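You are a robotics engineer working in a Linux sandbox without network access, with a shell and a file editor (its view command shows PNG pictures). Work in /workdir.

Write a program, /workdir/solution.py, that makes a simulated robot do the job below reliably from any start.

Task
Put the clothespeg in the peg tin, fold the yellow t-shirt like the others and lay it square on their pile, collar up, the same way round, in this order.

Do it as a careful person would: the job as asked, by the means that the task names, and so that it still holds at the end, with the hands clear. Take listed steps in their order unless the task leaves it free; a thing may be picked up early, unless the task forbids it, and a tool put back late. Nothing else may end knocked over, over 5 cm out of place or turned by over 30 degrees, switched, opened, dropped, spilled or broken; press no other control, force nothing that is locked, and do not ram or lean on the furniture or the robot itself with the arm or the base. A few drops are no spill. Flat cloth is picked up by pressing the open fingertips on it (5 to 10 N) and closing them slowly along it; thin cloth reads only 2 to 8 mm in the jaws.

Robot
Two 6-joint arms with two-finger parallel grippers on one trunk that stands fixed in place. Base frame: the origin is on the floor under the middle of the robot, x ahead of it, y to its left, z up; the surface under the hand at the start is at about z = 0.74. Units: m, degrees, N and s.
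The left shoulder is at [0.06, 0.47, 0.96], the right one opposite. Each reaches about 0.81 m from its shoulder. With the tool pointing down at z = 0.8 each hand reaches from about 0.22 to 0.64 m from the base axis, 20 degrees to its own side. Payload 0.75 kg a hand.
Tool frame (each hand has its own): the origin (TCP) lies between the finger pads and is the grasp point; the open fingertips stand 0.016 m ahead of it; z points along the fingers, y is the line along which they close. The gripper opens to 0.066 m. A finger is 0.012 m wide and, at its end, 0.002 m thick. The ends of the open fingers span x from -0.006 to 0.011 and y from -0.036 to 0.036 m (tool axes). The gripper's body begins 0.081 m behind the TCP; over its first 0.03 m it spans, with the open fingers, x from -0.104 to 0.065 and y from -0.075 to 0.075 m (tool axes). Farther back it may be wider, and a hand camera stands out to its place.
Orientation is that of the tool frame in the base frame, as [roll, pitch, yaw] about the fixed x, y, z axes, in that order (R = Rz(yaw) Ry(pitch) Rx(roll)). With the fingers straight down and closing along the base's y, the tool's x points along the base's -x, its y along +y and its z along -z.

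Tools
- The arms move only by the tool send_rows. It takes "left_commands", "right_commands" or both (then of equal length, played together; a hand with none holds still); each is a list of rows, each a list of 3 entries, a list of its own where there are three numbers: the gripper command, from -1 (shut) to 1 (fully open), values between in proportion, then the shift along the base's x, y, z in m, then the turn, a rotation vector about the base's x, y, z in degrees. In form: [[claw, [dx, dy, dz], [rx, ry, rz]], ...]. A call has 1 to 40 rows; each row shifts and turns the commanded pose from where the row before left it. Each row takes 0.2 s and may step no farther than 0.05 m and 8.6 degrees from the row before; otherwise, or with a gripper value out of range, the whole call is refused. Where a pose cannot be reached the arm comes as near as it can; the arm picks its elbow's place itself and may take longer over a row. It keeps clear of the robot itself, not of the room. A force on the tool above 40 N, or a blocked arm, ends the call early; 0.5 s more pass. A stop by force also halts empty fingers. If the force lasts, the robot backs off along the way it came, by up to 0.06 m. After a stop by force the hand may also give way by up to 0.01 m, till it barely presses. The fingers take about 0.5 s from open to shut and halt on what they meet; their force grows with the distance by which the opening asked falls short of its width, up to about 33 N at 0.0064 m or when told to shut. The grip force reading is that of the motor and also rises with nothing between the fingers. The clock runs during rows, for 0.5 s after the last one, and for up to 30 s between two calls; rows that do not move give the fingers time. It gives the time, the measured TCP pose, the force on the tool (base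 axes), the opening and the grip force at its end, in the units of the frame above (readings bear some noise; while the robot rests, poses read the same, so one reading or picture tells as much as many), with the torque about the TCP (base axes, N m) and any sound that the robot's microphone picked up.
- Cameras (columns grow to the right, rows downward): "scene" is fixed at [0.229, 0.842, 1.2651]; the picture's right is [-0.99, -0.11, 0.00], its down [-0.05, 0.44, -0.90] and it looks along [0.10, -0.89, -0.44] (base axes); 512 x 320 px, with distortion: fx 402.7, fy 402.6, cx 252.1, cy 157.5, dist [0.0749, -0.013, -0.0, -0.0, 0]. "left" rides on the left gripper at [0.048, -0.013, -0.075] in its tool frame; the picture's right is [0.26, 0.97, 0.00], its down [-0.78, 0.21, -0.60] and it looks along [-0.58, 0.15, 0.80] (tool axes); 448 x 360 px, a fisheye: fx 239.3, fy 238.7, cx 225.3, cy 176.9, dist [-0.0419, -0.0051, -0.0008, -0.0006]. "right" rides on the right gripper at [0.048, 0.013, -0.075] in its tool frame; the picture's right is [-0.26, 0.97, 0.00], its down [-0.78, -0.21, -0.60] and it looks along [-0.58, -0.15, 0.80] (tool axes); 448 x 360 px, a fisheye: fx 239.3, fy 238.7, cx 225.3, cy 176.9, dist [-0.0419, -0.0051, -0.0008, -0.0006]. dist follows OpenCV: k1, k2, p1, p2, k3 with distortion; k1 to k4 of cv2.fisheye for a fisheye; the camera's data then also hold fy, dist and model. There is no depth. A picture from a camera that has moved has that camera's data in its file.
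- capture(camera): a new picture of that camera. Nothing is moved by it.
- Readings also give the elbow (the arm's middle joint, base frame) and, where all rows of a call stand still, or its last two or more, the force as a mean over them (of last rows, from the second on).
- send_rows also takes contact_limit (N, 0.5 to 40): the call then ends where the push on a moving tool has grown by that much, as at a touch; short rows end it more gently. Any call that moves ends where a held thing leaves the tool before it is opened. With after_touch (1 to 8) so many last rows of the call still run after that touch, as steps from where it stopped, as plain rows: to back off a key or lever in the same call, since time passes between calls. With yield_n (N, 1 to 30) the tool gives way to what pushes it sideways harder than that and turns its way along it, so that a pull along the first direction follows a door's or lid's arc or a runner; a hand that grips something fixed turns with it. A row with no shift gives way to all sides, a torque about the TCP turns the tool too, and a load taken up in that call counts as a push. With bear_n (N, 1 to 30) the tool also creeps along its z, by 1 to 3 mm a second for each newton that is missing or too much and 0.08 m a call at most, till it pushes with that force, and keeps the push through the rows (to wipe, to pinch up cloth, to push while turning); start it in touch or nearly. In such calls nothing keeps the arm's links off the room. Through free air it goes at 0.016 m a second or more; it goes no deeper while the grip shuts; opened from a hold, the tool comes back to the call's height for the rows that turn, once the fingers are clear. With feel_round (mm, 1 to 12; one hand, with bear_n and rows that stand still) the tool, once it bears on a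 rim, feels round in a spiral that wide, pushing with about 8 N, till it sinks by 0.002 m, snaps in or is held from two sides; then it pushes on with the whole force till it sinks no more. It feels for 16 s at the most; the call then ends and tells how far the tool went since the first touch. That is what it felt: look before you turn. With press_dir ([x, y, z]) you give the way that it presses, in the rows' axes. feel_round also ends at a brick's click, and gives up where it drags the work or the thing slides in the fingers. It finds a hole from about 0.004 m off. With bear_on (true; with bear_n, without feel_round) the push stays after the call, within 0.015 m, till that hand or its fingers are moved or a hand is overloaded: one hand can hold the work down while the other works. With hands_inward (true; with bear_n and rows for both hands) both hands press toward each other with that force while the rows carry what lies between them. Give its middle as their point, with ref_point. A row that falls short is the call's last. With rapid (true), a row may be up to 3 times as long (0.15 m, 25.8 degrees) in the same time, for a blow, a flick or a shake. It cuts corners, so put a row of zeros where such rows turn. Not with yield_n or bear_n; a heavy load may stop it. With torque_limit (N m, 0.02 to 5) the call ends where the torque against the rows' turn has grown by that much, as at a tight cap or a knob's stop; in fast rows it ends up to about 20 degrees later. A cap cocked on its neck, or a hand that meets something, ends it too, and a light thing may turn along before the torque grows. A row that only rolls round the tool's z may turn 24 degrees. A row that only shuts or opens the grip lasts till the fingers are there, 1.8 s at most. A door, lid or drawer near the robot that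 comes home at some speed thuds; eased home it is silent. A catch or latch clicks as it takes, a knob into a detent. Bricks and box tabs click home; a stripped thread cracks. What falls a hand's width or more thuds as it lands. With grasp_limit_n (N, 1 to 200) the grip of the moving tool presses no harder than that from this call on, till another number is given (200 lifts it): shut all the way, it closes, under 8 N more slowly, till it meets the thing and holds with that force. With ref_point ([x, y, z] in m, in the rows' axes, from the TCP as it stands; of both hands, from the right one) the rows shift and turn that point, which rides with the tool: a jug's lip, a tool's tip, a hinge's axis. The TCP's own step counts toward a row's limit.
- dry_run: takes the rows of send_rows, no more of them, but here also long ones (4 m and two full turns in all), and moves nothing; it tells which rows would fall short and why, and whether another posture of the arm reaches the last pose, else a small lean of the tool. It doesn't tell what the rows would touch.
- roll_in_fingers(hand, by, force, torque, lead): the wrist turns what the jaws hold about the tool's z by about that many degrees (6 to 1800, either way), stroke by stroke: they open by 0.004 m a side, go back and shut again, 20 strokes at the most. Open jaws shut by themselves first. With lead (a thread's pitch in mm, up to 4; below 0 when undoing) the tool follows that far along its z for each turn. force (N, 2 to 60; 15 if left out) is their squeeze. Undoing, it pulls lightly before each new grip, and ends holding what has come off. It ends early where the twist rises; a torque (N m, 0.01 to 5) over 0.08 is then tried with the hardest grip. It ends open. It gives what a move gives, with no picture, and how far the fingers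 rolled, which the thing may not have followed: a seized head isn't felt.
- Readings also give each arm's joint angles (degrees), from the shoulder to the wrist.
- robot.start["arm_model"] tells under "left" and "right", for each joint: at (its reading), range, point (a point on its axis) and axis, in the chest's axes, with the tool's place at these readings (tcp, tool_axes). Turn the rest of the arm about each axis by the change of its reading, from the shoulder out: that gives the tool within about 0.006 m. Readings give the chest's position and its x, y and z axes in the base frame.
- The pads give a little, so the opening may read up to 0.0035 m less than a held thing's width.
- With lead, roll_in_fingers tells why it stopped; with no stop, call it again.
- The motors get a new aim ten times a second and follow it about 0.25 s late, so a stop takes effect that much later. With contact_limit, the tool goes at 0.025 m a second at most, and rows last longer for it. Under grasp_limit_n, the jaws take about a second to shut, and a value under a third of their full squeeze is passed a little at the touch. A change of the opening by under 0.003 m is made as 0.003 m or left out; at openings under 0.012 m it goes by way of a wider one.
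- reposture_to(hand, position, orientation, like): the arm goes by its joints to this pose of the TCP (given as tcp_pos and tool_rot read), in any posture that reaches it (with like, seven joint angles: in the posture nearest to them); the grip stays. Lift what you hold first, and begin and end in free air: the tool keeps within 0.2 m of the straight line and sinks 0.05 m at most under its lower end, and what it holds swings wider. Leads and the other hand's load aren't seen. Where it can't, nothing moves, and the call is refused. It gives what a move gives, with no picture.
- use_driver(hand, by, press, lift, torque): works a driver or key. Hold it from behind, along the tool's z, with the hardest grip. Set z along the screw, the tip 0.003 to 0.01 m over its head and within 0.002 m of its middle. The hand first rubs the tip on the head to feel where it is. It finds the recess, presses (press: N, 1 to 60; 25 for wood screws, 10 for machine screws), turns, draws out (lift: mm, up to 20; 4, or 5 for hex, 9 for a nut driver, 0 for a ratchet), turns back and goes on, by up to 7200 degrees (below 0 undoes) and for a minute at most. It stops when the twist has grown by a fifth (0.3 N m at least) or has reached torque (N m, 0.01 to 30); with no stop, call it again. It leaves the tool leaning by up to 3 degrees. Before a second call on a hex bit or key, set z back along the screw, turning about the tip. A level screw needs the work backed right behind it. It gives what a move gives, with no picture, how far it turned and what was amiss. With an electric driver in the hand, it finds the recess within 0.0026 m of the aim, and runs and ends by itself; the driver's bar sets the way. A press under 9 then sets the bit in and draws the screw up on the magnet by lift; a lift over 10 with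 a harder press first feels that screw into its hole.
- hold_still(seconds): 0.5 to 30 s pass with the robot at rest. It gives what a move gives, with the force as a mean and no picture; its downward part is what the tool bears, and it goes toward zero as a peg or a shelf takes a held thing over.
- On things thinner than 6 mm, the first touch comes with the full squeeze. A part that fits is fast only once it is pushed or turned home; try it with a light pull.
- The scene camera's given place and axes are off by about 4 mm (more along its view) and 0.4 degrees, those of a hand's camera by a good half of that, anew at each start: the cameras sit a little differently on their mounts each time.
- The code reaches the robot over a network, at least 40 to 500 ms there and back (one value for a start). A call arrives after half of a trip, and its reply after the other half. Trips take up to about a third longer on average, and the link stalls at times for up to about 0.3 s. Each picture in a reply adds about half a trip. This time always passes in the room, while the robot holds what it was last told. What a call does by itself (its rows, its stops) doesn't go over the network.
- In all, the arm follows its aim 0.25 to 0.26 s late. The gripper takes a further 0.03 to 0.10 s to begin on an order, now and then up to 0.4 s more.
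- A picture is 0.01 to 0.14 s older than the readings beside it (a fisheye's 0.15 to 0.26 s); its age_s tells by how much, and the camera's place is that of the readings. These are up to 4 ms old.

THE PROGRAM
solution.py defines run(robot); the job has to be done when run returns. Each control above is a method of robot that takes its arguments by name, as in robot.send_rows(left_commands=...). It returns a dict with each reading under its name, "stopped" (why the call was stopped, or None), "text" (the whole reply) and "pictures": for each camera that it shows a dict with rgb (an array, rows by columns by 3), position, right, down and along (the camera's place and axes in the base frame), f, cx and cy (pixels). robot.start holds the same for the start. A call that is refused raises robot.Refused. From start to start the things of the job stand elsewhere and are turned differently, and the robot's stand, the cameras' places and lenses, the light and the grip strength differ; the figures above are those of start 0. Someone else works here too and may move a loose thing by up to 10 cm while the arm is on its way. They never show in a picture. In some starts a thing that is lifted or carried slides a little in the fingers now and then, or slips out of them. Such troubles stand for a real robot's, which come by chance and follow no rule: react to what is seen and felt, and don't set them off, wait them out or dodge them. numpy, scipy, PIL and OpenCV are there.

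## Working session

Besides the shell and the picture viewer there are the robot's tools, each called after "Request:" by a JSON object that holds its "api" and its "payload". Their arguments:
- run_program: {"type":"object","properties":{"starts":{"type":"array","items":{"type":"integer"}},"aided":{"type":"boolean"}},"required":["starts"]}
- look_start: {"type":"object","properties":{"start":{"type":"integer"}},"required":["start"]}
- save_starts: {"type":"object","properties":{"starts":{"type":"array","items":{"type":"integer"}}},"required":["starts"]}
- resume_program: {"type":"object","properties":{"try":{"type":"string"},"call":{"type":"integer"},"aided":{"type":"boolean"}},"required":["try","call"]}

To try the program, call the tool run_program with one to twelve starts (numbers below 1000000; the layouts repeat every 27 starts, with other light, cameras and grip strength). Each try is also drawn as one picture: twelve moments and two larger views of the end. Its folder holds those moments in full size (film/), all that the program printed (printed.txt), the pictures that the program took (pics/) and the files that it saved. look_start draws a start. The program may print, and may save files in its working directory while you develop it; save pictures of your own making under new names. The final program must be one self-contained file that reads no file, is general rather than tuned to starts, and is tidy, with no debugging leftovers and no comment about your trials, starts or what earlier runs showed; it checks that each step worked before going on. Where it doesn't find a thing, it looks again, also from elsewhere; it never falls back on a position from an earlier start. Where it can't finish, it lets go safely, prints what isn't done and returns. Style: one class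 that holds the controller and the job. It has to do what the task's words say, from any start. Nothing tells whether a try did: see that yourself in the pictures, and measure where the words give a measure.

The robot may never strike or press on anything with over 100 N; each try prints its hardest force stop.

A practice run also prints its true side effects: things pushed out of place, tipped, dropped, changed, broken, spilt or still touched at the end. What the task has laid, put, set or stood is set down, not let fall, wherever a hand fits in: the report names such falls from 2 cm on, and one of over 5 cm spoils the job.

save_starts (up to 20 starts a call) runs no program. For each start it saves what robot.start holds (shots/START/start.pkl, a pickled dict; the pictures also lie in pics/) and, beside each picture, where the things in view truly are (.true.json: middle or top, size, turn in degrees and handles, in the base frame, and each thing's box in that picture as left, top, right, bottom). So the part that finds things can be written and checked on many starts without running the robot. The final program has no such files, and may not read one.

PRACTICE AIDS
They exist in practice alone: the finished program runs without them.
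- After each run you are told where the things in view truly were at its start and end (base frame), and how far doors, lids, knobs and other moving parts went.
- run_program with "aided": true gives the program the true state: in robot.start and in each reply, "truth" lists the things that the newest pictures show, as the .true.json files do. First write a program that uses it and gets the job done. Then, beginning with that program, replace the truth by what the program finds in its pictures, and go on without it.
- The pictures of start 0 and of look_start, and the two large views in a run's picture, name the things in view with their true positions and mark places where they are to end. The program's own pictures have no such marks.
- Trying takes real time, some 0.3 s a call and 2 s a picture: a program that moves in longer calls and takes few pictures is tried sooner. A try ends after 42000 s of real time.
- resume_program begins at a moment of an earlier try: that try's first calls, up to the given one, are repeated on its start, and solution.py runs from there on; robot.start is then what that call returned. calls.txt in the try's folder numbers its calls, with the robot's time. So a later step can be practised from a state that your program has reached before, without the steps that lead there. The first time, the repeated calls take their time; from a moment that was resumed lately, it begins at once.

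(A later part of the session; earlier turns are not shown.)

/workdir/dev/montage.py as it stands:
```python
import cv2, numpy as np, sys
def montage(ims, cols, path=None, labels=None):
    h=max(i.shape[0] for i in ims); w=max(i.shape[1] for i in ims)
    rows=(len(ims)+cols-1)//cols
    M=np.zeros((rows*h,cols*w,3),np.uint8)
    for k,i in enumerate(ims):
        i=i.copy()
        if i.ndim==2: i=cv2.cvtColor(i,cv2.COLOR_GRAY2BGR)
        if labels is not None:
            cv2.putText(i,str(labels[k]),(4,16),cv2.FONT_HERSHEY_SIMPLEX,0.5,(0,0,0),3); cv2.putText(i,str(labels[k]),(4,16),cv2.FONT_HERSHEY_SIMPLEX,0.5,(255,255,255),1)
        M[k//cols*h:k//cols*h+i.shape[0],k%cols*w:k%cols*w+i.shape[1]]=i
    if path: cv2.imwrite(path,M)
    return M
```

```bash
cd /workdir; cat dev/devjob.py; cat solution.py
```

```text
import time, pickle, os
from core import *
class Link:
    """Logs every call."""
    def __init__(s,robot):
        s.r=robot; s.start=robot.start; s.Refused=robot.Refused; s.n=0; s.truth={}; s.f=open('log.txt','w'); s.note(robot.start); s.tag=''; s.job=None; s.last=robot.start
    def note(s,r):
        for t in r.get('truth',[]) or []: s.truth[t['name']]=t
    def say(s,*a): print(*a,file=s.f,flush=True)
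    def send_rows(s,**kw):
        t=time.time(); L=s.last=s.r.send_rows(**kw); s.n+=1; s.note(L); hands=[h for h in SIDE if h+'_commands' in kw]
        line='#%d %s [%.1f s, %d rows, real %.0f] %s'%(s.n,s.tag,L['clock'],len(kw[hands[0]+'_commands']),time.time()-t,L['stopped'] or '')
        for h in hands:
            J=s.job; p,R=forward(h,np.radians(np.delete(L[h+'_joint angles'],2))+J.error[h][:6])
            line+=' | %s %s e%s lean %.0f F%s w%.1f'%(h[0],J.aim[h].p.round(3).tolist(),((p-J.aim[h].p)*1000).round().astype(int).tolist(),np.degrees(np.arccos(-R[2,2])),np.round(L[h+'_contact_force']).astype(int).tolist(),L[h+'_gripper_width']*1000)
        extra=[l for l in L['text'].split('\n') if not l.startswith(('clock','left_','right_','chest','left joints','right joints'))]
        s.say(line.replace(', ',','),*extra); return L
    def capture(s,camera):
        r=s.r.capture(camera=camera); s.n+=1; s.note(r)
        pickle.dump(dict(cam=camera,tag=s.tag,pic=r['pictures'][camera],error=s.job.error if s.job else None,mount=s.job.mount if s.job else None,state={k:v for k,v in s.last.items() if k not in('pictures','text','arm_model')},truth=dict(s.truth)),open('cap%03d_%s_%s.pkl'%(s.n,camera,s.tag),'wb'))
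        return r
    def __getattr__(s,k): return getattr(s.r,k)
def pinch_tool(hand,xy,closing,slack=40,z=TABLE):
    best=None; az=heading(hand,xy)
    for dev in np.arange(-slack,slack+1,10):
        yaw=az+wrap(closing+dev-90-az,180)
        for lean in range(0,46,3):
            R=tool(yaw,lean)
            if strain(hand,at(xy,z)-R[:,2]*FINGERTIP,R)<-0.003:
                if best is None or abs(dev)+0.7*lean<best[0]: best=(abs(dev)+0.7*lean,R)
                break
    if best is None: return within_reach(hand,at(xy,z+0.012),tool(az))[1]
    return best[1]
def grip_for(w): return w/0.033-1
class Dev(Base):
    def __init__(s,robot,saved=None):
        s.L=Link(robot); Base.__init__(s,s.L); s.L.job=s; s.T=s.L.truth; s.say=s.L.say
        if saved:
            S=pickle.load(open(saved,'rb')); s.__dict__.update(S['job']); s.T.update(S['truth']); s.L.n=S['n']
    def save(s,name): pickle.dump(dict(job={k:v for k,v in s.__dict__.items() if k not in('L','robot','state','T','say')},truth=dict(s.T),n=s.L.n),open(name+'.sav','wb')); s.say('saved',name,'at call',s.L.n)
    def tag(s,t): s.L.tag=t
    def K(s):
        y=s.T['yellow t-shirt']; return np.array(y['own_corners']+[y['neck'],y['centre']])
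    def report(s):
        y=s.T['yellow t-shirt']; s.say('   shirt',*[y[k] for k in('own_corners','neck','top_z','lies_open')])
    def calib(s):
        s.tag('cal'); pics=[s.adopt(n,d) for n,d in s.robot.start['pictures'].items()]
        for p,yaw,lean,az in (([0.36,0.2,1.08],-20,-15,-20),([0.46,0.3,1.02],-110,15,-50),([0.5,0.36,1.1],10,10,10),([0.42,0.18,1.0],50,-20,50),([0.33,0.25,1.12],-45,10,-45)):
            s.move({h:dict(p=np.array(p)*[1,k,1],R=tool(yaw*k,lean,az*k)) for h,k in SIDE.items()})
            pics+=[s.shoot(h) for h in SIDE]
        pics.append(s.shoot('scene'))
        s.say('calibrated',s.calibrate(pics),*[np.degrees(s.error[h][:6]).round(1) for h in SIDE])
        for h in SIDE: s.aim[h].p,s.aim[h].R=forward(h,inverse(h,*s.command[h])+s.error[h][:6])
    def park(s,h): return {h:dict(p=[0.33,0.33*SIDE[h],1.02],R=tool(-20*SIDE[h]))}
    def stow_peg(s):
        s.tag('peg')
        for k in range(6):
            peg=s.T['clothespeg']; p=np.array(peg['centre'])
            h='right' if strain('right',at(p,0.76),tool(heading('right',p),10))<0 else 'left'; az=heading(h,p)
            R=tool(az+wrap(peg['yaw']-az,180))
            s.move({h:dict(p=at(p,0.87),R=R,grip=1),**s.park(OTHER[h])}); s.shoot(h)
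            if np.linalg.norm(np.array(s.T['clothespeg']['centre'])-p)>0.005: continue
            s.move({h:dict(p=at(p,0.757))},{h:dict(grip=-1)})
            if h=='left':
                s.move({h:dict(p=at(p,0.84))},{h:dict(p=[0.35,-0.02,0.84],R=tool(0))},{h:dict(p=[0.35,-0.02,0.759])},{h:dict(grip=1)},{h:dict(p=[0.35,-0.02,0.87])}); s.shoot(h); continue
            t=s.T['wash tin']; c=np.array(t['top']); R2=within_reach(h,at(c,0.77),tool(wrap(t['yaw']-20,180)+20))[1]
            s.move({h:dict(p=at(p,0.88))},{h:dict(p=at(c,0.88),R=R2)}); s.shoot(h)
            s.move({h:dict(p=at(c,0.77))},{h:dict(grip=-0.2)},{h:dict(p=at(c,0.9))}); s.shoot(h)
            if np.linalg.norm(np.array(s.T['clothespeg']['centre'])-c)<0.06: break
    def slide_tray(s,dy):
        s.tag('tray'); tr=s.T['washing tray']; a=wrap(tr['yaw']+90,180); g=np.array(tr['centre'][:2])-toward(a)*0.133; h='left'
        s.move({h:dict(p=at(g,0.88),R=tool(a-90),grip=0.2),**s.park('right')})
        s.move({h:dict(p=at(g,0.774))},{h:dict(grip=-1)},{h:dict(p=at(g+[0,dy],0.778))},{h:dict(grip=0.2)},{h:dict(p=at(g+[0,dy],0.94))}); s.shoot(h)
    def look(s,tag,mid,hands=tuple(SIDE),far=True):
        s.tag(tag)
        for p,yaw,lean in (([0.37,0.17,1.12],-25,0),([0.5,0.19,1.08],-30,10))[:1+far]:
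            s.move({h:dict(p=[p[0],mid+p[1]*SIDE[h],p[2]],R=tool(yaw*SIDE[h],lean),grip=1) for h in hands})
            for h in hands: s.shoot(h)
        s.shoot('scene'); s.report()
    def pinch(s,goals,opening=0.06,press=0.007,z=TABLE,rows=3):
        tip=lambda h,d: at(goals[h][0],z+d)-goals[h][1][:,2]*FINGERTIP
        s.tag('hover'); s.move({h:dict(p=tip(h,0.11),R=goals[h][1],grip=grip_for(opening)) for h in goals},{h:dict(p=tip(h,0.045)) for h in goals})
        miss={h:np.clip(s.pose(h)[0]-tip(h,0.045),-0.015,0.015)*[1,1,0] for h in goals}
        s.tag('pinch'); s.move({h:dict(p=tip(h,0.002)-miss[h]) for h in goals},{h:dict(p=tip(h,0.002-press)-miss[h]) for h in goals},
              {**{h:dict(p=tip(h,-0.001-press)-miss[h],grip=-1) for h in goals},'rows':rows,'gently':True})
    def release(s,hands,up=0.1,away=None):
        s.move({h:dict(grip=0.5) for h in hands},{h:dict(p=s.aim[h].p+[0,0,up]+(away[h] if away else 0)) for h in hands})
    def stretch(s,width,most):
        s.tag('stretch')
        while True:
            a,b=s.aim['left'].p,s.aim['right'].p; u=unit(a-b); c=(a+b)/2
            s.move({h:dict(p=c+u*SIDE[h]*width/2) for h in SIDE})
            pull=(np.array(s.state['right_contact_force'])-s.state['left_contact_force'])@u; gap=(s.pose('left')[0]-s.pose('right')[0])@u
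            s.say('   gap %.3f of %.3f pull %.1f'%(gap,width,pull))
            if width-gap>0.016 or width>=most: return width
            width+=0.025
    def to_diag(s,mid):
        T=s.T; y=np.array(T['yellow t-shirt']['centre']); a=np.radians(T['washing tray']['yaw']+106); g=y+about(2,a)@[0.01,0.018,0]; h='left'
        s.tag('heap'); s.move({h:dict(p=at(g,0.95),R=tool(0),grip=1)})
        s.move({h:dict(p=at(g,0.83))},{h:dict(grip=-1)},{h:dict(p=at(g,1.2))},{h:dict(p=[0.42,mid-0.09,1.16],R=tool(-30))},{h:dict(p=[0.42,mid-0.08,1.10])},{h:dict(p=[0.50,mid+0.2,0.80])},{h:dict(grip=1)},{h:dict(p=[0.50,mid+0.2,0.92])})
        s.look('strip1',mid,far=False)
        K=s.K(); i=int(np.argmax(np.linalg.norm(K[:2,:2]-K[4,:2],axis=1))); d=unit(K[5,:2]-K[i,:2]); p=K[i,:2]+d*0.018; h='right'
        s.pinch({h:(p,pinch_tool(h,p,bearing(d)+90))})
        s.tag('hang'); s.move({h:dict(p=at(p,0.85))},{h:dict(p=[0.42,mid+0.03,1.30],R=tool(45)),'left':dict(p=[0.3,0.42,1.05],R=tool(-60,25))})
        s.shoot('left'); s.shoot('scene'); s.report(); K=s.K(); length=s.pose(h)[0][2]-K[:5,2].min()
        s.tag('lay'); s.move({h:dict(p=[0.42,mid+0.06,TABLE+length-0.02])},{h:dict(p=[0.47,mid-0.22,TABLE+length-0.28])})
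        s.look('strip2',mid,('left',),far=False)
        K=s.K(); j=int(np.argmax(K[:5,1])); d=unit(s.pose(h)[0][:2]-K[j,:2]); p=K[j,:2]+d*0.018; h='left'
        s.pinch({h:(p,pinch_tool(h,p,bearing(d)+90))})
        s.tag('spread'); s.move({h:dict(p=at(p,0.85))},{k:dict(p=[0.42,mid+0.2*SIDE[k],1.1],R=tool(-25*SIDE[k])) for k in SIDE})
        w=s.stretch(0.44,0.53)/2-0.01
        s.tag('lay'); s.move({k:dict(p=[0.33,mid+w*SIDE[k],1.04]) for k in SIDE},{k:dict(p=[0.62,mid+w*SIDE[k],0.795]) for k in SIDE}); s.release(SIDE)
        s.look('diag',mid); return i,j
import sys; sys.path.insert(0,'/workdir/dev')
from devjob import *
def run(robot):
    s=Dev(robot); T=s.T
    s.calib(); s.stow_peg()
    ty=T['washing tray']['centre'][1]; v=0 if ty<0.325 else 1 if ty<0.345 else 2
    s.slide_tray(0.16); mid=s.mid=0.04
    i,j=s.to_diag(mid); s.save('diag'); K=s.K()[:,:2]
    sh={k:K[4]+0.62*(K[k]-K[4]) for k in(2,3)}; u=unit(K[2]-K[3])
    if v<2:
        o=(2,3) if K[2,1]>K[3,1] else (3,2)
        s.pinch({h:(sh[k],pinch_tool(h,sh[k],bearing(u)+90*v)) for h,k in zip(SIDE,o)},opening=0.05)
        w=np.linalg.norm(sh[2]-sh[3])/2-0.02*(1-v)
        s.tag('lift'); s.move({h:dict(p=at(s.aim[h].p,0.85)) for h in SIDE},{h:dict(p=[0.44,mid+w*SIDE[h],1.17],R=tool(90*(1-v)*-SIDE[h]*0.5)) for h in SIDE})
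        w=s.stretch(2*w,2*w+0.02)/2-0.005; s.shoot('scene'); s.report()
        s.tag('lay'); s.move({h:dict(p=[0.27,mid+w*SIDE[h],1.10]) for h in SIDE},{h:dict(p=[0.61,mid+w*SIDE[h],0.78]) for h in SIDE}); s.release(SIDE)
    else:
        a=sh[5-j]; d=unit(K[5]-K[i]); b=K[i]+d*0.02
        s.pinch({'left':(a,pinch_tool('left',a,bearing(u))),'right':(b,pinch_tool('right',b,bearing(d)+90))},opening=0.05)
        w=0.15
        s.tag('lift'); s.move({h:dict(p=at(s.aim[h].p,0.85)) for h in SIDE},{h:dict(p=[0.44,mid+w*SIDE[h],1.17],R=tool(-20*SIDE[h])) for h in SIDE})
        w=s.stretch(0.31,0.4)/2-0.005; s.shoot('scene'); s.report()
        s.tag('lay'); s.move({h:dict(p=[0.27,mid+w*SIDE[h],1.10]) for h in SIDE},{h:dict(p=[0.63,mid+w*SIDE[h],0.78]) for h in SIDE}); s.release(SIDE)
    s.look('flat',mid); s.save('flat')
```

```bash
cd /workdir; cat dev/sheet.py; cat dev/orth.py; ls runs/008_start19; cut -c1-220 runs/008_start19/log.txt | tail -42
```

```text
import sys,glob; sys.path.insert(0,'/workdir/dev')
from montage import *; from lib import *
def caps(run,pat='*'): return [pickle.load(open(f,'rb')) for f in sorted(glob.glob(f'/workdir/runs/{run}/cap*_{pat}.pkl'))]
if __name__=='__main__':
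    cols=int(sys.argv[1]); ims=[]; lab=[]
    for run in sys.argv[2].split(','):
        for pat in sys.argv[3].split(','):
            for d in caps(run,pat): ims.append(d['pic']['rgb'][...,::-1]); lab.append(f"{run} {d['cam']} {d['tag']}")
    montage(ims,cols,'/workdir/dev/out/m.png',lab)
from sheet import *
def px(p,x1,y1,res): return (int(round((y1-p[1])/res)),int(round((x1-p[0])/res)))
def draw(d,x=(0.2,0.85),y=(-0.55,0.6),res=0.002,z=0.743,cam=None):
    im=np.ascontiguousarray((cam or Cam(d['pic'])).ortho(z,x,y,res)[...,::-1]); T=d['truth']
    if 'yellow t-shirt' in T:
        s=T['yellow t-shirt']
        for k,p in enumerate(s['own_corners']+[s['neck']]): cv2.circle(im,px(p,x[1],y[1],res),3,(255,0,255),-1); cv2.putText(im,str(k),px(p,x[1],y[1],res),0,0.5,(0,0,0),1)
    for n in('washing tray','folded green t-shirt','peg tin','clothespeg'):
        if n in T:
            t=T[n]; c=np.array(t['centre']); C=[c+rz(np.radians(t['yaw']))@(np.array(t['size'])*[a,b,1]/2) for a,b in((1,1),(1,-1),(-1,-1),(-1,1))]
            cm=cam or Cam(d['pic']); C=cm.plane(cm.project(np.array(C)),z)
            cv2.polylines(im,[np.array([px(p,x[1],y[1],res) for p in C])],True,(0,255,255),1)
    return im
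if __name__=='__main__':
    cols=int(sys.argv[1]); ims=[]; lab=[]
    for run in sys.argv[2].split(','):
        for pat in sys.argv[3].split(','):
            for d in caps(run,pat): ims.append(draw(d)); lab.append(f"{run} {d['cam']} {d['tag']}")
    montage(ims,cols,'/workdir/dev/out/m.png',lab)
calls.txt
cap002_left_cal.pkl
cap003_right_cal.pkl
cap005_left_cal.pkl
cap006_right_cal.pkl
cap008_left_cal.pkl
cap009_right_cal.pkl
cap011_left_cal.pkl
cap012_right_cal.pkl
cap014_left_cal.pkl
cap015_right_cal.pkl
cap016_scene_cal.pkl
cap018_left_peg.pkl
cap021_left_peg.pkl
cap023_right_peg.pkl
cap026_right_peg.pkl
cap028_right_peg.pkl
cap031_left_tray.pkl
cap035_left_strip1.pkl
cap036_right_strip1.pkl
cap037_scene_strip1.pkl
cap041_left_hang.pkl
cap042_scene_hang.pkl
cap045_left_strip2.pkl
cap046_scene_strip2.pkl
cap056_left_diag.pkl
cap057_right_diag.pkl
cap059_left_diag.pkl
cap060_right_diag.pkl
cap061_scene_diag.pkl
cap067_scene_stretch.pkl
cap071_left_flat.pkl
cap072_right_flat.pkl
cap074_left_flat.pkl
cap075_right_flat.pkl
cap076_scene_flat.pkl
diag.sav
film
film.png
flat.sav
log.txt
pics
printed.txt
solution.py
#29 tray [49.6 s,9 rows,real 7]  | l [0.328,0.323,0.88] e[1,1,3] lean 1 F[0,0,2] w39.8 | r [0.33,-0.33,1.02] e[3,1,4] lean 1 F[3,2,1] w26.7
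#30 tray [53.9 s,13 rows,real 118]  | l [0.328,0.483,0.94] e[-4,0,-6] lean 3 F[0,1,-2] w39.9
#32 heap [57.4 s,12 rows,real 16]  | l [0.474,0.457,0.95] e[-4,1,-2] lean 1 F[-4,1,-1] w65.9
#33 heap [68.7 s,39 rows,real 511]  | l [0.5,0.24,0.92] e[-5,2,-16] lean 2 F[1,0,-2] w65.9
#34 strip1 [70.7 s,6 rows,real 6]  | l [0.37,0.21,1.12] e[7,-4,-12] lean 1 F[0,0,-2] w65.9 | r [0.37,-0.13,1.12] e[4,-1,-1] lean 1 F[-4,-4,-4] w65.8
   shirt [[0.414, -0.104, 0.743], [0.496, 0.026, 0.741], [0.454, 0.115, 0.741], [0.524, 0.034, 0.753]] [0.511, 0.249, 0.747] 0.8 0.32
#38 hover [74.6 s,9 rows,real 7]  | r [0.419,-0.087,0.801] e[-2,-2,5] lean 1 F[0,1,2] w59.8
#39 pinch [76.4 s,5 rows,real 45]  | r [0.421,-0.085,0.748] e[-3,-1,8] lean 2 F[-4,-3,9] w4.3
#40 hang [80.4 s,16 rows,real 172]  | l [0.3,0.42,1.05] e[4,0,2] lean 25 F[2,0,2] w65.9 | r [0.42,0.07,1.3] e[9,7,-22] lean 75 F[0,0,-3] w4.2
   shirt [[0.437, 0.079, 1.271], [0.4, 0.071, 1.034], [0.391, 0.165, 0.835], [0.43, 0.014, 0.991]] [0.541, 0.096, 0.903] 1.303 0.13
#43 lay [84.6 s,13 rows,real 130]  | r [0.47,-0.18,0.903] e[-2,-2,-10] lean 2 F[5,5,-1] w4.2
#44 strip2 [86.7 s,6 rows,real 65]  | l [0.37,0.21,1.12] e[0,0,-3] lean 1 F[-4,3,-3] w65.9
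   shirt [[0.458, -0.197, 0.88], [0.375, -0.041, 0.742], [0.398, 0.171, 0.741], [0.416, -0.048, 0.741]] [0.532, 0.102, 0.742] 0.895 0.3
#47 hover [90.1 s,9 rows,real 117]  | l [0.401,0.153,0.801] e[3,3,1] lean 1 F[1,0,1] w60.1
#48 pinch [92.4 s,5 rows,real 103]  | l [0.398,0.151,0.748] e[7,2,9] lean 1 F[1,2,14] w6.4
#49 spread [95.3 s,10 rows,real 73]  | l [0.42,0.24,1.1] e[2,-3,-11] lean 2 F[-2,2,-3] w6.2 | r [0.42,-0.16,1.1] e[3,-2,0] lean 1 F[-5,-3,-5] w4.2
#50 stretch [96.4 s,1 rows,real 16]  | l [0.42,0.26,1.1] e[6,-5,-9] lean 1 F[6,-4,3] w6.2 | r [0.42,-0.18,1.1] e[4,6,-6] lean 1 F[6,6,3] w4.3
   gap 0.429 of 0.440 pull 10.4
#51 stretch [97.4 s,1 rows,real 14]  | l [0.42,0.272,1.1] e[4,-8,-9] lean 1 F[6,-6,2] w6.2 | r [0.42,-0.192,1.1] e[2,8,-5] lean 1 F[5,6,3] w4.3
   gap 0.450 of 0.465 pull 11.7
#52 stretch [98.4 s,1 rows,real 17]  | l [0.42,0.285,1.1] e[2,-12,-8] lean 1 F[6,-6,3] w6.2 | r [0.42,-0.205,1.1] e[0,11,-4] lean 1 F[6,8,3] w4.3
   gap 0.468 of 0.490 pull 13.0
#53 lay [101.6 s,12 rows,real 55]  | l [0.62,0.275,0.795] e[-10,-7,-10] lean 2 F[-9,1,0] w6.2 | r [0.62,-0.195,0.795] e[-10,5,-3] lean 8 F[-7,-2,1] w4.3
#54 lay [103.4 s,4 rows,real 27]  | l [0.62,0.275,0.895] e[-3,2,-24] lean 2 F[2,-1,-2] w48.9 | r [0.62,-0.195,0.895] e[-4,0,-22] lean 10 F[0,0,-1] w49.1
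#55 diag [105.8 s,8 rows,real 9]  | l [0.37,0.21,1.12] e[7,-1,-10] lean 2 F[0,0,-2] w65.9 | r [0.37,-0.13,1.12] e[5,3,-11] lean 2 F[0,0,-2] w65.9
#58 diag [108.0 s,3 rows,real 3]  | l [0.5,0.23,1.08] e[-2,0,-1] lean 9 F[-6,3,-3] w65.9 | r [0.5,-0.15,1.08] e[1,0,3] lean 12 F[1,0,3] w65.9
   shirt [[0.635, -0.18, 0.742], [0.478, 0.045, 0.759], [0.593, 0.288, 0.758], [0.397, -0.061, 0.745]] [0.461, 0.188, 0.742] 0.788 0.59
saved diag at call 61
#62 hover [112.0 s,9 rows,real 7]  | l [0.543,0.25,0.801] e[-1,-2,1] lean 1 F[1,0,2] w49.8 | r [0.413,0.035,0.799] e[-1,-2,1] lean 30 F[0,0,1] w50.0
#63 pinch [113.8 s,5 rows,real 18]  | l [0.544,0.252,0.748] e[1,-3,8] lean 1 F[-2,0,12] w3.4 | r [0.414,0.036,0.746] e[3,1,13] lean 32 F[1,0,10] w5.5
#64 lift [116.8 s,11 rows,real 45]  | l [0.44,0.144,1.17] e[6,-5,-14] lean 16 F[2,-1,-1] w3.4 | r [0.44,-0.064,1.17] e[3,3,-15] lean 28 F[0,0,-2] w2.8
#65 stretch [117.8 s,1 rows,real 12]  | l [0.44,0.144,1.17] e[5,-5,-13] lean 16 F[-1,1,-4] w3.4 | r [0.44,-0.064,1.17] e[2,4,-13] lean 29 F[0,1,-1] w2.8
   gap 0.199 of 0.208 pull -0.8
#66 stretch [118.8 s,1 rows,real 12]  | l [0.44,0.157,1.17] e[5,-8,-13] lean 15 F[7,-6,4] w3.4 | r [0.44,-0.077,1.17] e[2,5,-10] lean 27 F[5,6,3] w2.8
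   gap 0.220 of 0.233 pull 12.3
   shirt [[0.502, -0.13, 0.802], [0.518, 0.134, 0.79], [0.457, 0.173, 1.032], [0.431, -0.095, 1.078]] [0.403, 0.076, 1.133] 1.162 0.17
#68 lay [123.3 s,16 rows,real 57]  | l [0.61,0.152,0.78] e[-6,0,-8] lean 11 F[-9,4,1] w3.4 | r [0.61,-0.072,0.78] e[-5,-2,-3] lean 24 F[-6,-4,1] w2.8
#69 lay [125.2 s,4 rows,real 24]  | l [0.61,0.152,0.88] e[-3,1,-25] lean 14 F[10,-6,0] w49.1 | r [0.61,-0.072,0.88] e[-5,-3,-26] lean 25 F[-1,-1,-3] w49.7
#70 flat [127.6 s,8 rows,real 6]  | l [0.37,0.21,1.12] e[6,-4,-7] lean 1 F[4,-3,3] w65.9 | r [0.37,-0.13,1.12] e[6,4,-7] lean 1 F[5,5,4] w65.7
#73 flat [129.9 s,3 rows,real 3]  | l [0.5,0.23,1.08] e[0,1,-6] lean 9 F[-6,3,-3] w65.9 | r [0.5,-0.15,1.08] e[1,-2,-1] lean 11 F[-7,-5,-4] w65.7
   shirt [[0.377, -0.129, 0.744], [0.386, 0.135, 0.746], [0.542, 0.186, 0.741], [0.558, -0.109, 0.759]] [0.561, 0.073, 0.757] 0.784 0.55
saved flat at call 76
```

```bash
cd /workdir; python3 dev/sheet.py 4 008_start19,008_start7,008_start21 left_diag,right_diag
```

```text
(no output)
```

View /workdir/dev/out/m.png

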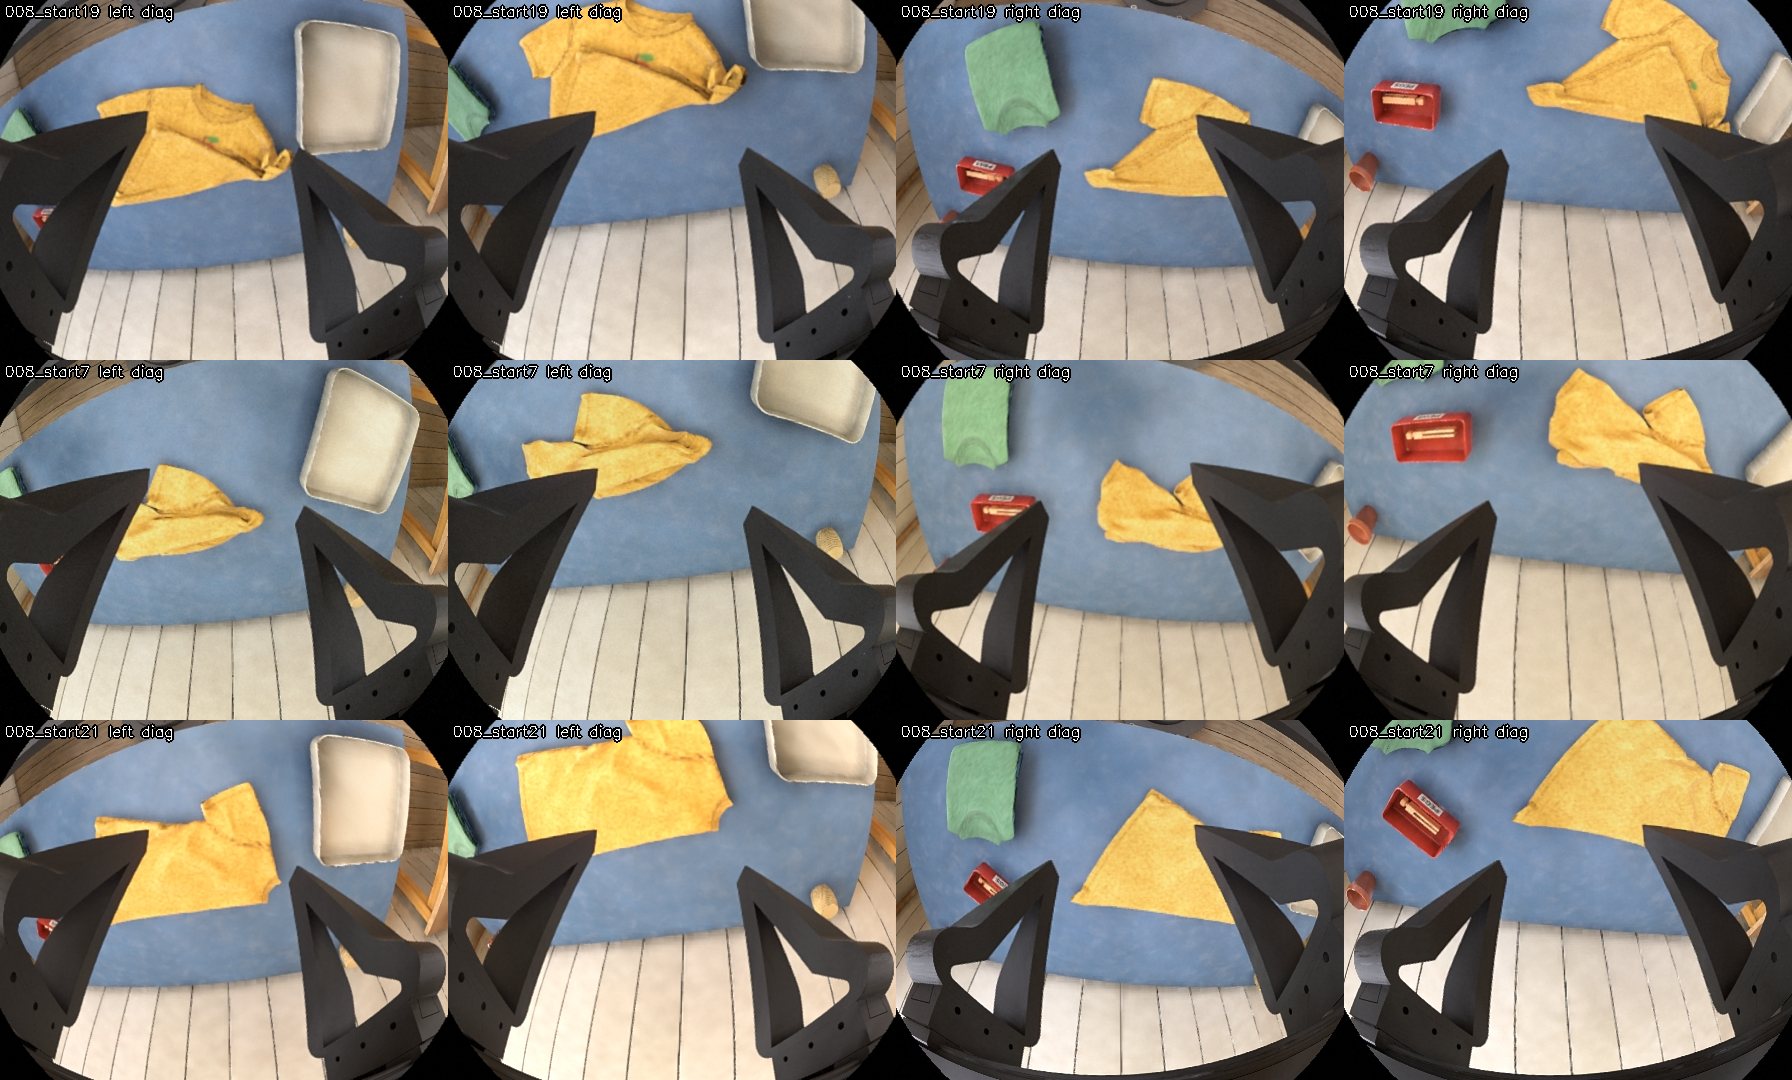

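```bash
cd /workdir; python3 dev/sheet.py 4 008_start19,008_start7 left_flat,right_flat,scene_hang,scene_stretch,scene_flat,left_hang; cut -c1-220 runs/008_start7/log.txt | tail -36; cut -c1-220 runs/008_start21/log.txt | tail -26
```

```text
#32 heap [51.1 s,14 rows,real 28]  | l [0.477,0.481,0.95] e[-2,1,-2] lean 1 F[-4,0,-1] w66.1
#33 heap [65.4 s,40 rows,real 617]  | l [0.5,0.24,0.92] e[-6,4,-17] lean 2 F[0,0,-2] w66.1
#34 strip1 [67.2 s,6 rows,real 5]  | l [0.37,0.21,1.12] e[4,-2,-11] lean 1 F[1,0,-2] w66.1 | r [0.37,-0.13,1.12] e[-1,0,1] lean 1 F[-3,-6,-4] w65.9
   shirt [[0.436, -0.057, 0.742], [0.434, 0.011, 0.746], [0.373, 0.103, 0.741], [0.517, 0.008, 0.761]] [0.481, 0.215, 0.749] 0.801 0.34
#38 hover [70.3 s,10 rows,real 13]  | r [0.436,-0.039,0.801] e[3,-4,0] lean 2 F[1,0,0] w59.8
#39 pinch [71.9 s,5 rows,real 86]  | r [0.433,-0.035,0.748] e[1,2,17] lean 2 F[-3,-4,17] w18.7
#40 hang [75.6 s,15 rows,real 231]  | l [0.3,0.42,1.05] e[2,1,2] lean 25 F[3,-1,1] w66.1 | r [0.42,0.07,1.3] e[11,7,-19] lean 76 F[4,6,2] w11.5
   shirt [[0.439, 0.091, 1.251], [0.477, 0.099, 1.276], [0.41, 0.169, 1.104], [0.482, 0.035, 1.176]] [0.515, 0.202, 1.08] 1.314 0.13
#43 lay [80.2 s,18 rows,real 247] stopped in row 18 (right hand): the force on the tool passed its limit at 49 N (the readings are from after the stop); the commanded pose is now the measured one | r [0.47,-0.18,0.661] e
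#44 strip2 [82.1 s,6 rows,real 71]  | l [0.37,0.21,1.12] e[1,4,-3] lean 1 F[-3,3,-3] w66.1 stops so far: 1, the hardest at 49 N
   shirt [[0.436, -0.089, 0.741], [0.477, -0.031, 0.755], [0.393, 0.142, 0.746], [0.468, 0.015, 0.745]] [0.51, 0.185, 0.743] 0.801 0.27
#47 hover [85.3 s,12 rows,real 57]  | l [0.506,0.167,0.801] e[-1,0,1] lean 2 F[0,-1,2] w59.9 stops so far: 1, the hardest at 49 N
#48 pinch [87.5 s,5 rows,real 49]  | l [0.507,0.167,0.748] e[0,-1,10] lean 2 F[-7,4,12] w4.1 stops so far: 1, the hardest at 49 N
#49 spread [90.8 s,13 rows,real 81]  | l [0.42,0.24,1.1] e[-11,-33,-11] lean 3 F[1,-16,-2] w4.3 | r [0.42,-0.16,1.1] e[-16,34,1] lean 2 F[-6,10,-5] w12.1 stops so far: 1, the hardest at 49 N
#50 stretch [91.6 s,1 rows,real 19]  | l [0.42,0.26,1.1] e[-18,-48,-9] lean 3 F[4,-24,1] w4.5 | r [0.42,-0.18,1.1] e[-22,50,-7] lean 2 F[5,26,4] w12.2 stops so far: 1, the hardest at 49 N
   gap 0.342 of 0.440 pull 49.9
#51 lay [94.7 s,12 rows,real 69]  | l [0.62,0.25,0.795] e[-22,-44,-4] lean 4 F[-8,-5,0] w4.1 | r [0.62,-0.17,0.795] e[-28,47,0] lean 13 F[-4,7,1] w11.5 stops so far: 1, the hardest at 49 N
#52 lay [96.5 s,4 rows,real 22]  | l [0.62,0.25,0.895] e[-2,6,-25] lean 4 F[0,0,-2] w49.9 | r [0.62,-0.17,0.895] e[0,-1,-23] lean 14 F[1,0,-2] w49.5 stops so far: 1, the hardest at 49 N
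#53 diag [98.8 s,8 rows,real 4]  | l [0.37,0.21,1.12] e[7,-1,-9] lean 1 F[4,-3,2] w65.9 | r [0.37,-0.13,1.12] e[8,5,-5] lean 1 F[3,4,1] w66.1 stops so far: 1, the hardest at 49 N
#56 diag [100.2 s,3 rows,real 2]  | l [0.5,0.23,1.08] e[-1,0,-8] lean 9 F[-5,2,-3] w65.9 | r [0.5,-0.15,1.08] e[1,2,-1] lean 11 F[-7,-4,-3] w66.1 stops so far: 1, the hardest at 49 N
   shirt [[0.608, -0.109, 0.742], [0.607, -0.032, 0.756], [0.456, 0.068, 0.743], [0.625, 0.027, 0.744]] [0.607, 0.238, 0.742] 0.795 0.38
saved diag at call 59
#60 hover [103.5 s,11 rows,real 8]  | l [0.513,0.133,0.801] e[3,4,0] lean 1 F[0,0,2] w49.9 | r [0.608,0.097,0.793] e[-23,-34,-9] lean 62 F[2,3,-1] w50.0 stops so far: 1, the hardest at 49 N
#61 pinch [105.9 s,6 rows,real 60]  | l [0.51,0.129,0.748] e[3,-2,9] lean 2 F[-1,1,10] w3.1 | r [0.623,0.112,0.74] e[-57,-61,22] lean 62 F[3,4,11] w8.1 stops so far: 1, the hardest at 49 N
#62 lift [107.0 s,12 rows,real 32]  | l [0.44,0.094,1.17] e[66,40,-407] lean 1 F[8,-6,-2] w3.1 | r [0.44,-0.014,1.17] e[129,71,-404] lean 60 F[-6,-6,4] w7.7 right hand out of reach, approached as far as the arm can: row 
#63 stretch [107.8 s,1 rows,real 25]  | l [0.503,0.137,0.763] e[0,-1,2] lean 1 F[7,-6,-2] w3.1 | r [0.572,0.054,0.766] e[-3,3,-2] lean 60 F[1,2,2] w7.7 stops so far: 1, the hardest at 49 N
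   gap 0.103 of 0.108 pull 9.2
#64 stretch [108.8 s,1 rows,real 27]  | l [0.495,0.147,0.763] e[1,-6,5] lean 1 F[8,-7,-3] w3.1 | r [0.58,0.044,0.767] e[-11,12,-3] lean 60 F[0,5,4] w7.7 stops so far: 1, the hardest at 49 N
   gap 0.111 of 0.133 pull 14.5
   shirt [[0.607, -0.109, 0.742], [0.598, -0.028, 0.756], [0.445, 0.091, 0.745], [0.614, 0.027, 0.742]] [0.57, 0.223, 0.752] 0.795 0.37
#66 lay [113.2 s,40 rows,real 127]  | l [0.61,0.101,0.78] e[-276,-6,283] lean 1 F[0,-2,1] w3.1 | r [0.61,-0.021,0.78] e[-287,13,274] lean 61 F[0,1,1] w7.0 right hand out of reach, approached as far as the arm can: row 18
#67 lay [114.7 s,4 rows,real 28]  | l [0.334,0.095,1.163] e[1,3,-70] lean 0 F[-4,4,-3] w49.9 | r [0.323,-0.008,1.154] e[-1,1,-102] lean 61 F[-2,0,-1] w49.5 right hand out of reach, approached as far as the arm can: row 2
#68 flat [116.0 s,13 rows,real 10]  | l [0.37,0.21,1.12] e[-29,-107,-31] lean 1 F[4,-6,3] w65.9 | r [0.37,-0.13,1.12] e[-45,117,-70] lean 60 F[1,0,-2] w65.5 right hand out of reach, approached as far as the arm can: row 
#71 flat [117.1 s,11 rows,real 3]  | l [0.5,0.23,1.08] e[-142,-114,9] lean 0 F[4,-4,4] w65.9 | r [0.5,-0.15,1.08] e[-173,135,-28] lean 59 F[-1,0,-2] w65.5 right hand out of reach, approached as far as the arm can: row 1 
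   shirt [[0.312, -0.068, 0.742], [0.337, -0.026, 0.749], [0.285, 0.098, 0.747], [0.411, -0.004, 0.741]] [0.427, 0.145, 0.743] 0.827 0.28
saved flat at call 74
#25 peg [49.6 s,14 rows,real 12]  | r [0.675,-0.385,0.88] e[-3,-2,-7] lean 9 F[-9,-1,-1] w15.1
#27 peg [52.7 s,7 rows,real 8]  | r [0.675,-0.385,0.9] e[-3,0,-22] lean 9 F[6,0,-1] w26.0
#29 tray [56.1 s,9 rows,real 7]  | l [0.316,0.364,0.88] e[0,-1,6] lean 1 F[0,-1,2] w39.5 | r [0.33,-0.33,1.02] e[5,1,1] lean 1 F[3,1,1] w26.0
#30 tray [60.4 s,13 rows,real 128]  | l [0.316,0.524,0.94] e[-3,-3,-5] lean 3 F[1,0,-3] w40.0
#32 heap [64.0 s,11 rows,real 11]  | l [0.459,0.501,0.95] e[-4,0,-1] lean 1 F[-4,0,-1] w66.1
#33 heap [75.0 s,40 rows,real 493]  | l [0.5,0.24,0.92] e[-4,2,-17] lean 2 F[1,0,-2] w65.8
#34 strip1 [77.1 s,6 rows,real 9]  | l [0.37,0.21,1.12] e[4,-1,-11] lean 2 F[2,0,-2] w65.8 | r [0.37,-0.13,1.12] e[4,1,-1] lean 1 F[-5,-5,-4] w66.1
   shirt [[0.436, -0.118, 0.746], [0.471, 0.014, 0.742], [0.436, 0.112, 0.741], [0.539, 0.058, 0.741]] [0.513, 0.259, 0.745] 0.792 0.36
#38 hover [81.5 s,9 rows,real 7]  | r [0.44,-0.1,0.801] e[-1,2,5] lean 1 F[1,1,1] w59.9
#39 pinch [83.5 s,5 rows,real 46]  | r [0.44,-0.102,0.748] e[-3,5,11] lean 2 F[-3,0,14] w5.6
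#40 hang [87.7 s,16 rows,real 174]  | l [0.3,0.42,1.05] e[2,-2,2] lean 25 F[2,-1,1] w65.8 | r [0.42,0.07,1.3] e[12,10,-24] lean 75 F[1,1,-2] w3.4
   shirt [[0.431, 0.08, 1.256], [0.428, 0.004, 1.037], [0.394, 0.14, 0.813], [0.484, 0.04, 0.978]] [0.532, 0.12, 0.886] 1.29 0.12
#43 lay [92.5 s,13 rows,real 131]  | r [0.47,-0.18,0.923] e[0,1,-10] lean 2 F[6,4,0] w3.4
#44 strip2 [94.5 s,6 rows,real 55]  | l [0.37,0.21,1.12] e[1,1,-3] lean 1 F[-3,3,-3] w65.8
   shirt [[0.458, -0.195, 0.908], [0.442, -0.076, 0.741], [0.384, 0.14, 0.741], [0.471, -0.044, 0.741]] [0.528, 0.144, 0.746] 0.92 0.31
#47 hover [99.1 s,12 rows,real 132]  | l [0.525,0.126,0.801] e[-2,-2,0] lean 2 F[0,-1,0] w59.6
#48 pinch [101.1 s,5 rows,real 79]  | l [0.527,0.128,0.748] e[0,-4,12] lean 1 F[-5,4,13] w5.0
#49 spread [104.7 s,13 rows,real 71]  | l [0.42,0.24,1.1] e[2,-6,-12] lean 2 F[1,-1,-2] w3.4 | r [0.42,-0.16,1.1] e[2,2,0] lean 1 F[-6,-4,-4] w3.4
#50 stretch [105.7 s,1 rows,real 12]  | l [0.42,0.26,1.1] e[3,-10,-7] lean 1 F[6,-6,2] w3.4 | r [0.42,-0.18,1.1] e[0,11,-8] lean 1 F[7,9,4] w3.4
   gap 0.419 of 0.440 pull 14.6
#51 lay [109.2 s,12 rows,real 53]  | l [0.62,0.25,0.795] e[-5,-6,-6] lean 2 F[2,-2,1] w3.4 | r [0.62,-0.17,0.795] e[-7,4,-5] lean 11 F[-9,-4,1] w3.4
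#52 lay [111.8 s,4 rows,real 35]  | l [0.62,0.25,0.895] e[-4,-1,-25] lean 4 F[2,-1,-2] w49.0 | r [0.62,-0.17,0.895] e[-5,2,-25] lean 14 F[0,-1,-2] w49.8
#53 diag [114.4 s,8 rows,real 6]  | l [0.37,0.21,1.12] e[5,-2,-8] lean 1 F[3,-2,0] w66.1 | r [0.37,-0.13,1.12] e[6,4,-11] lean 1 F[0,0,-2] w65.8
#56 diag [117.0 s,3 rows,real 4]  | l [0.5,0.23,1.08] e[-2,2,-4] lean 9 F[-5,3,-2] w66.1 | r [0.5,-0.15,1.08] e[0,1,-1] lean 11 F[-7,-5,-4] w65.8
   shirt [[0.659, -0.193, 0.745], [0.396, -0.067, 0.75], [0.408, 0.254, 0.751], [0.507, 0.084, 0.741]] [0.661, 0.257, 0.749] 0.761 0.69
saved diag at call 59
```

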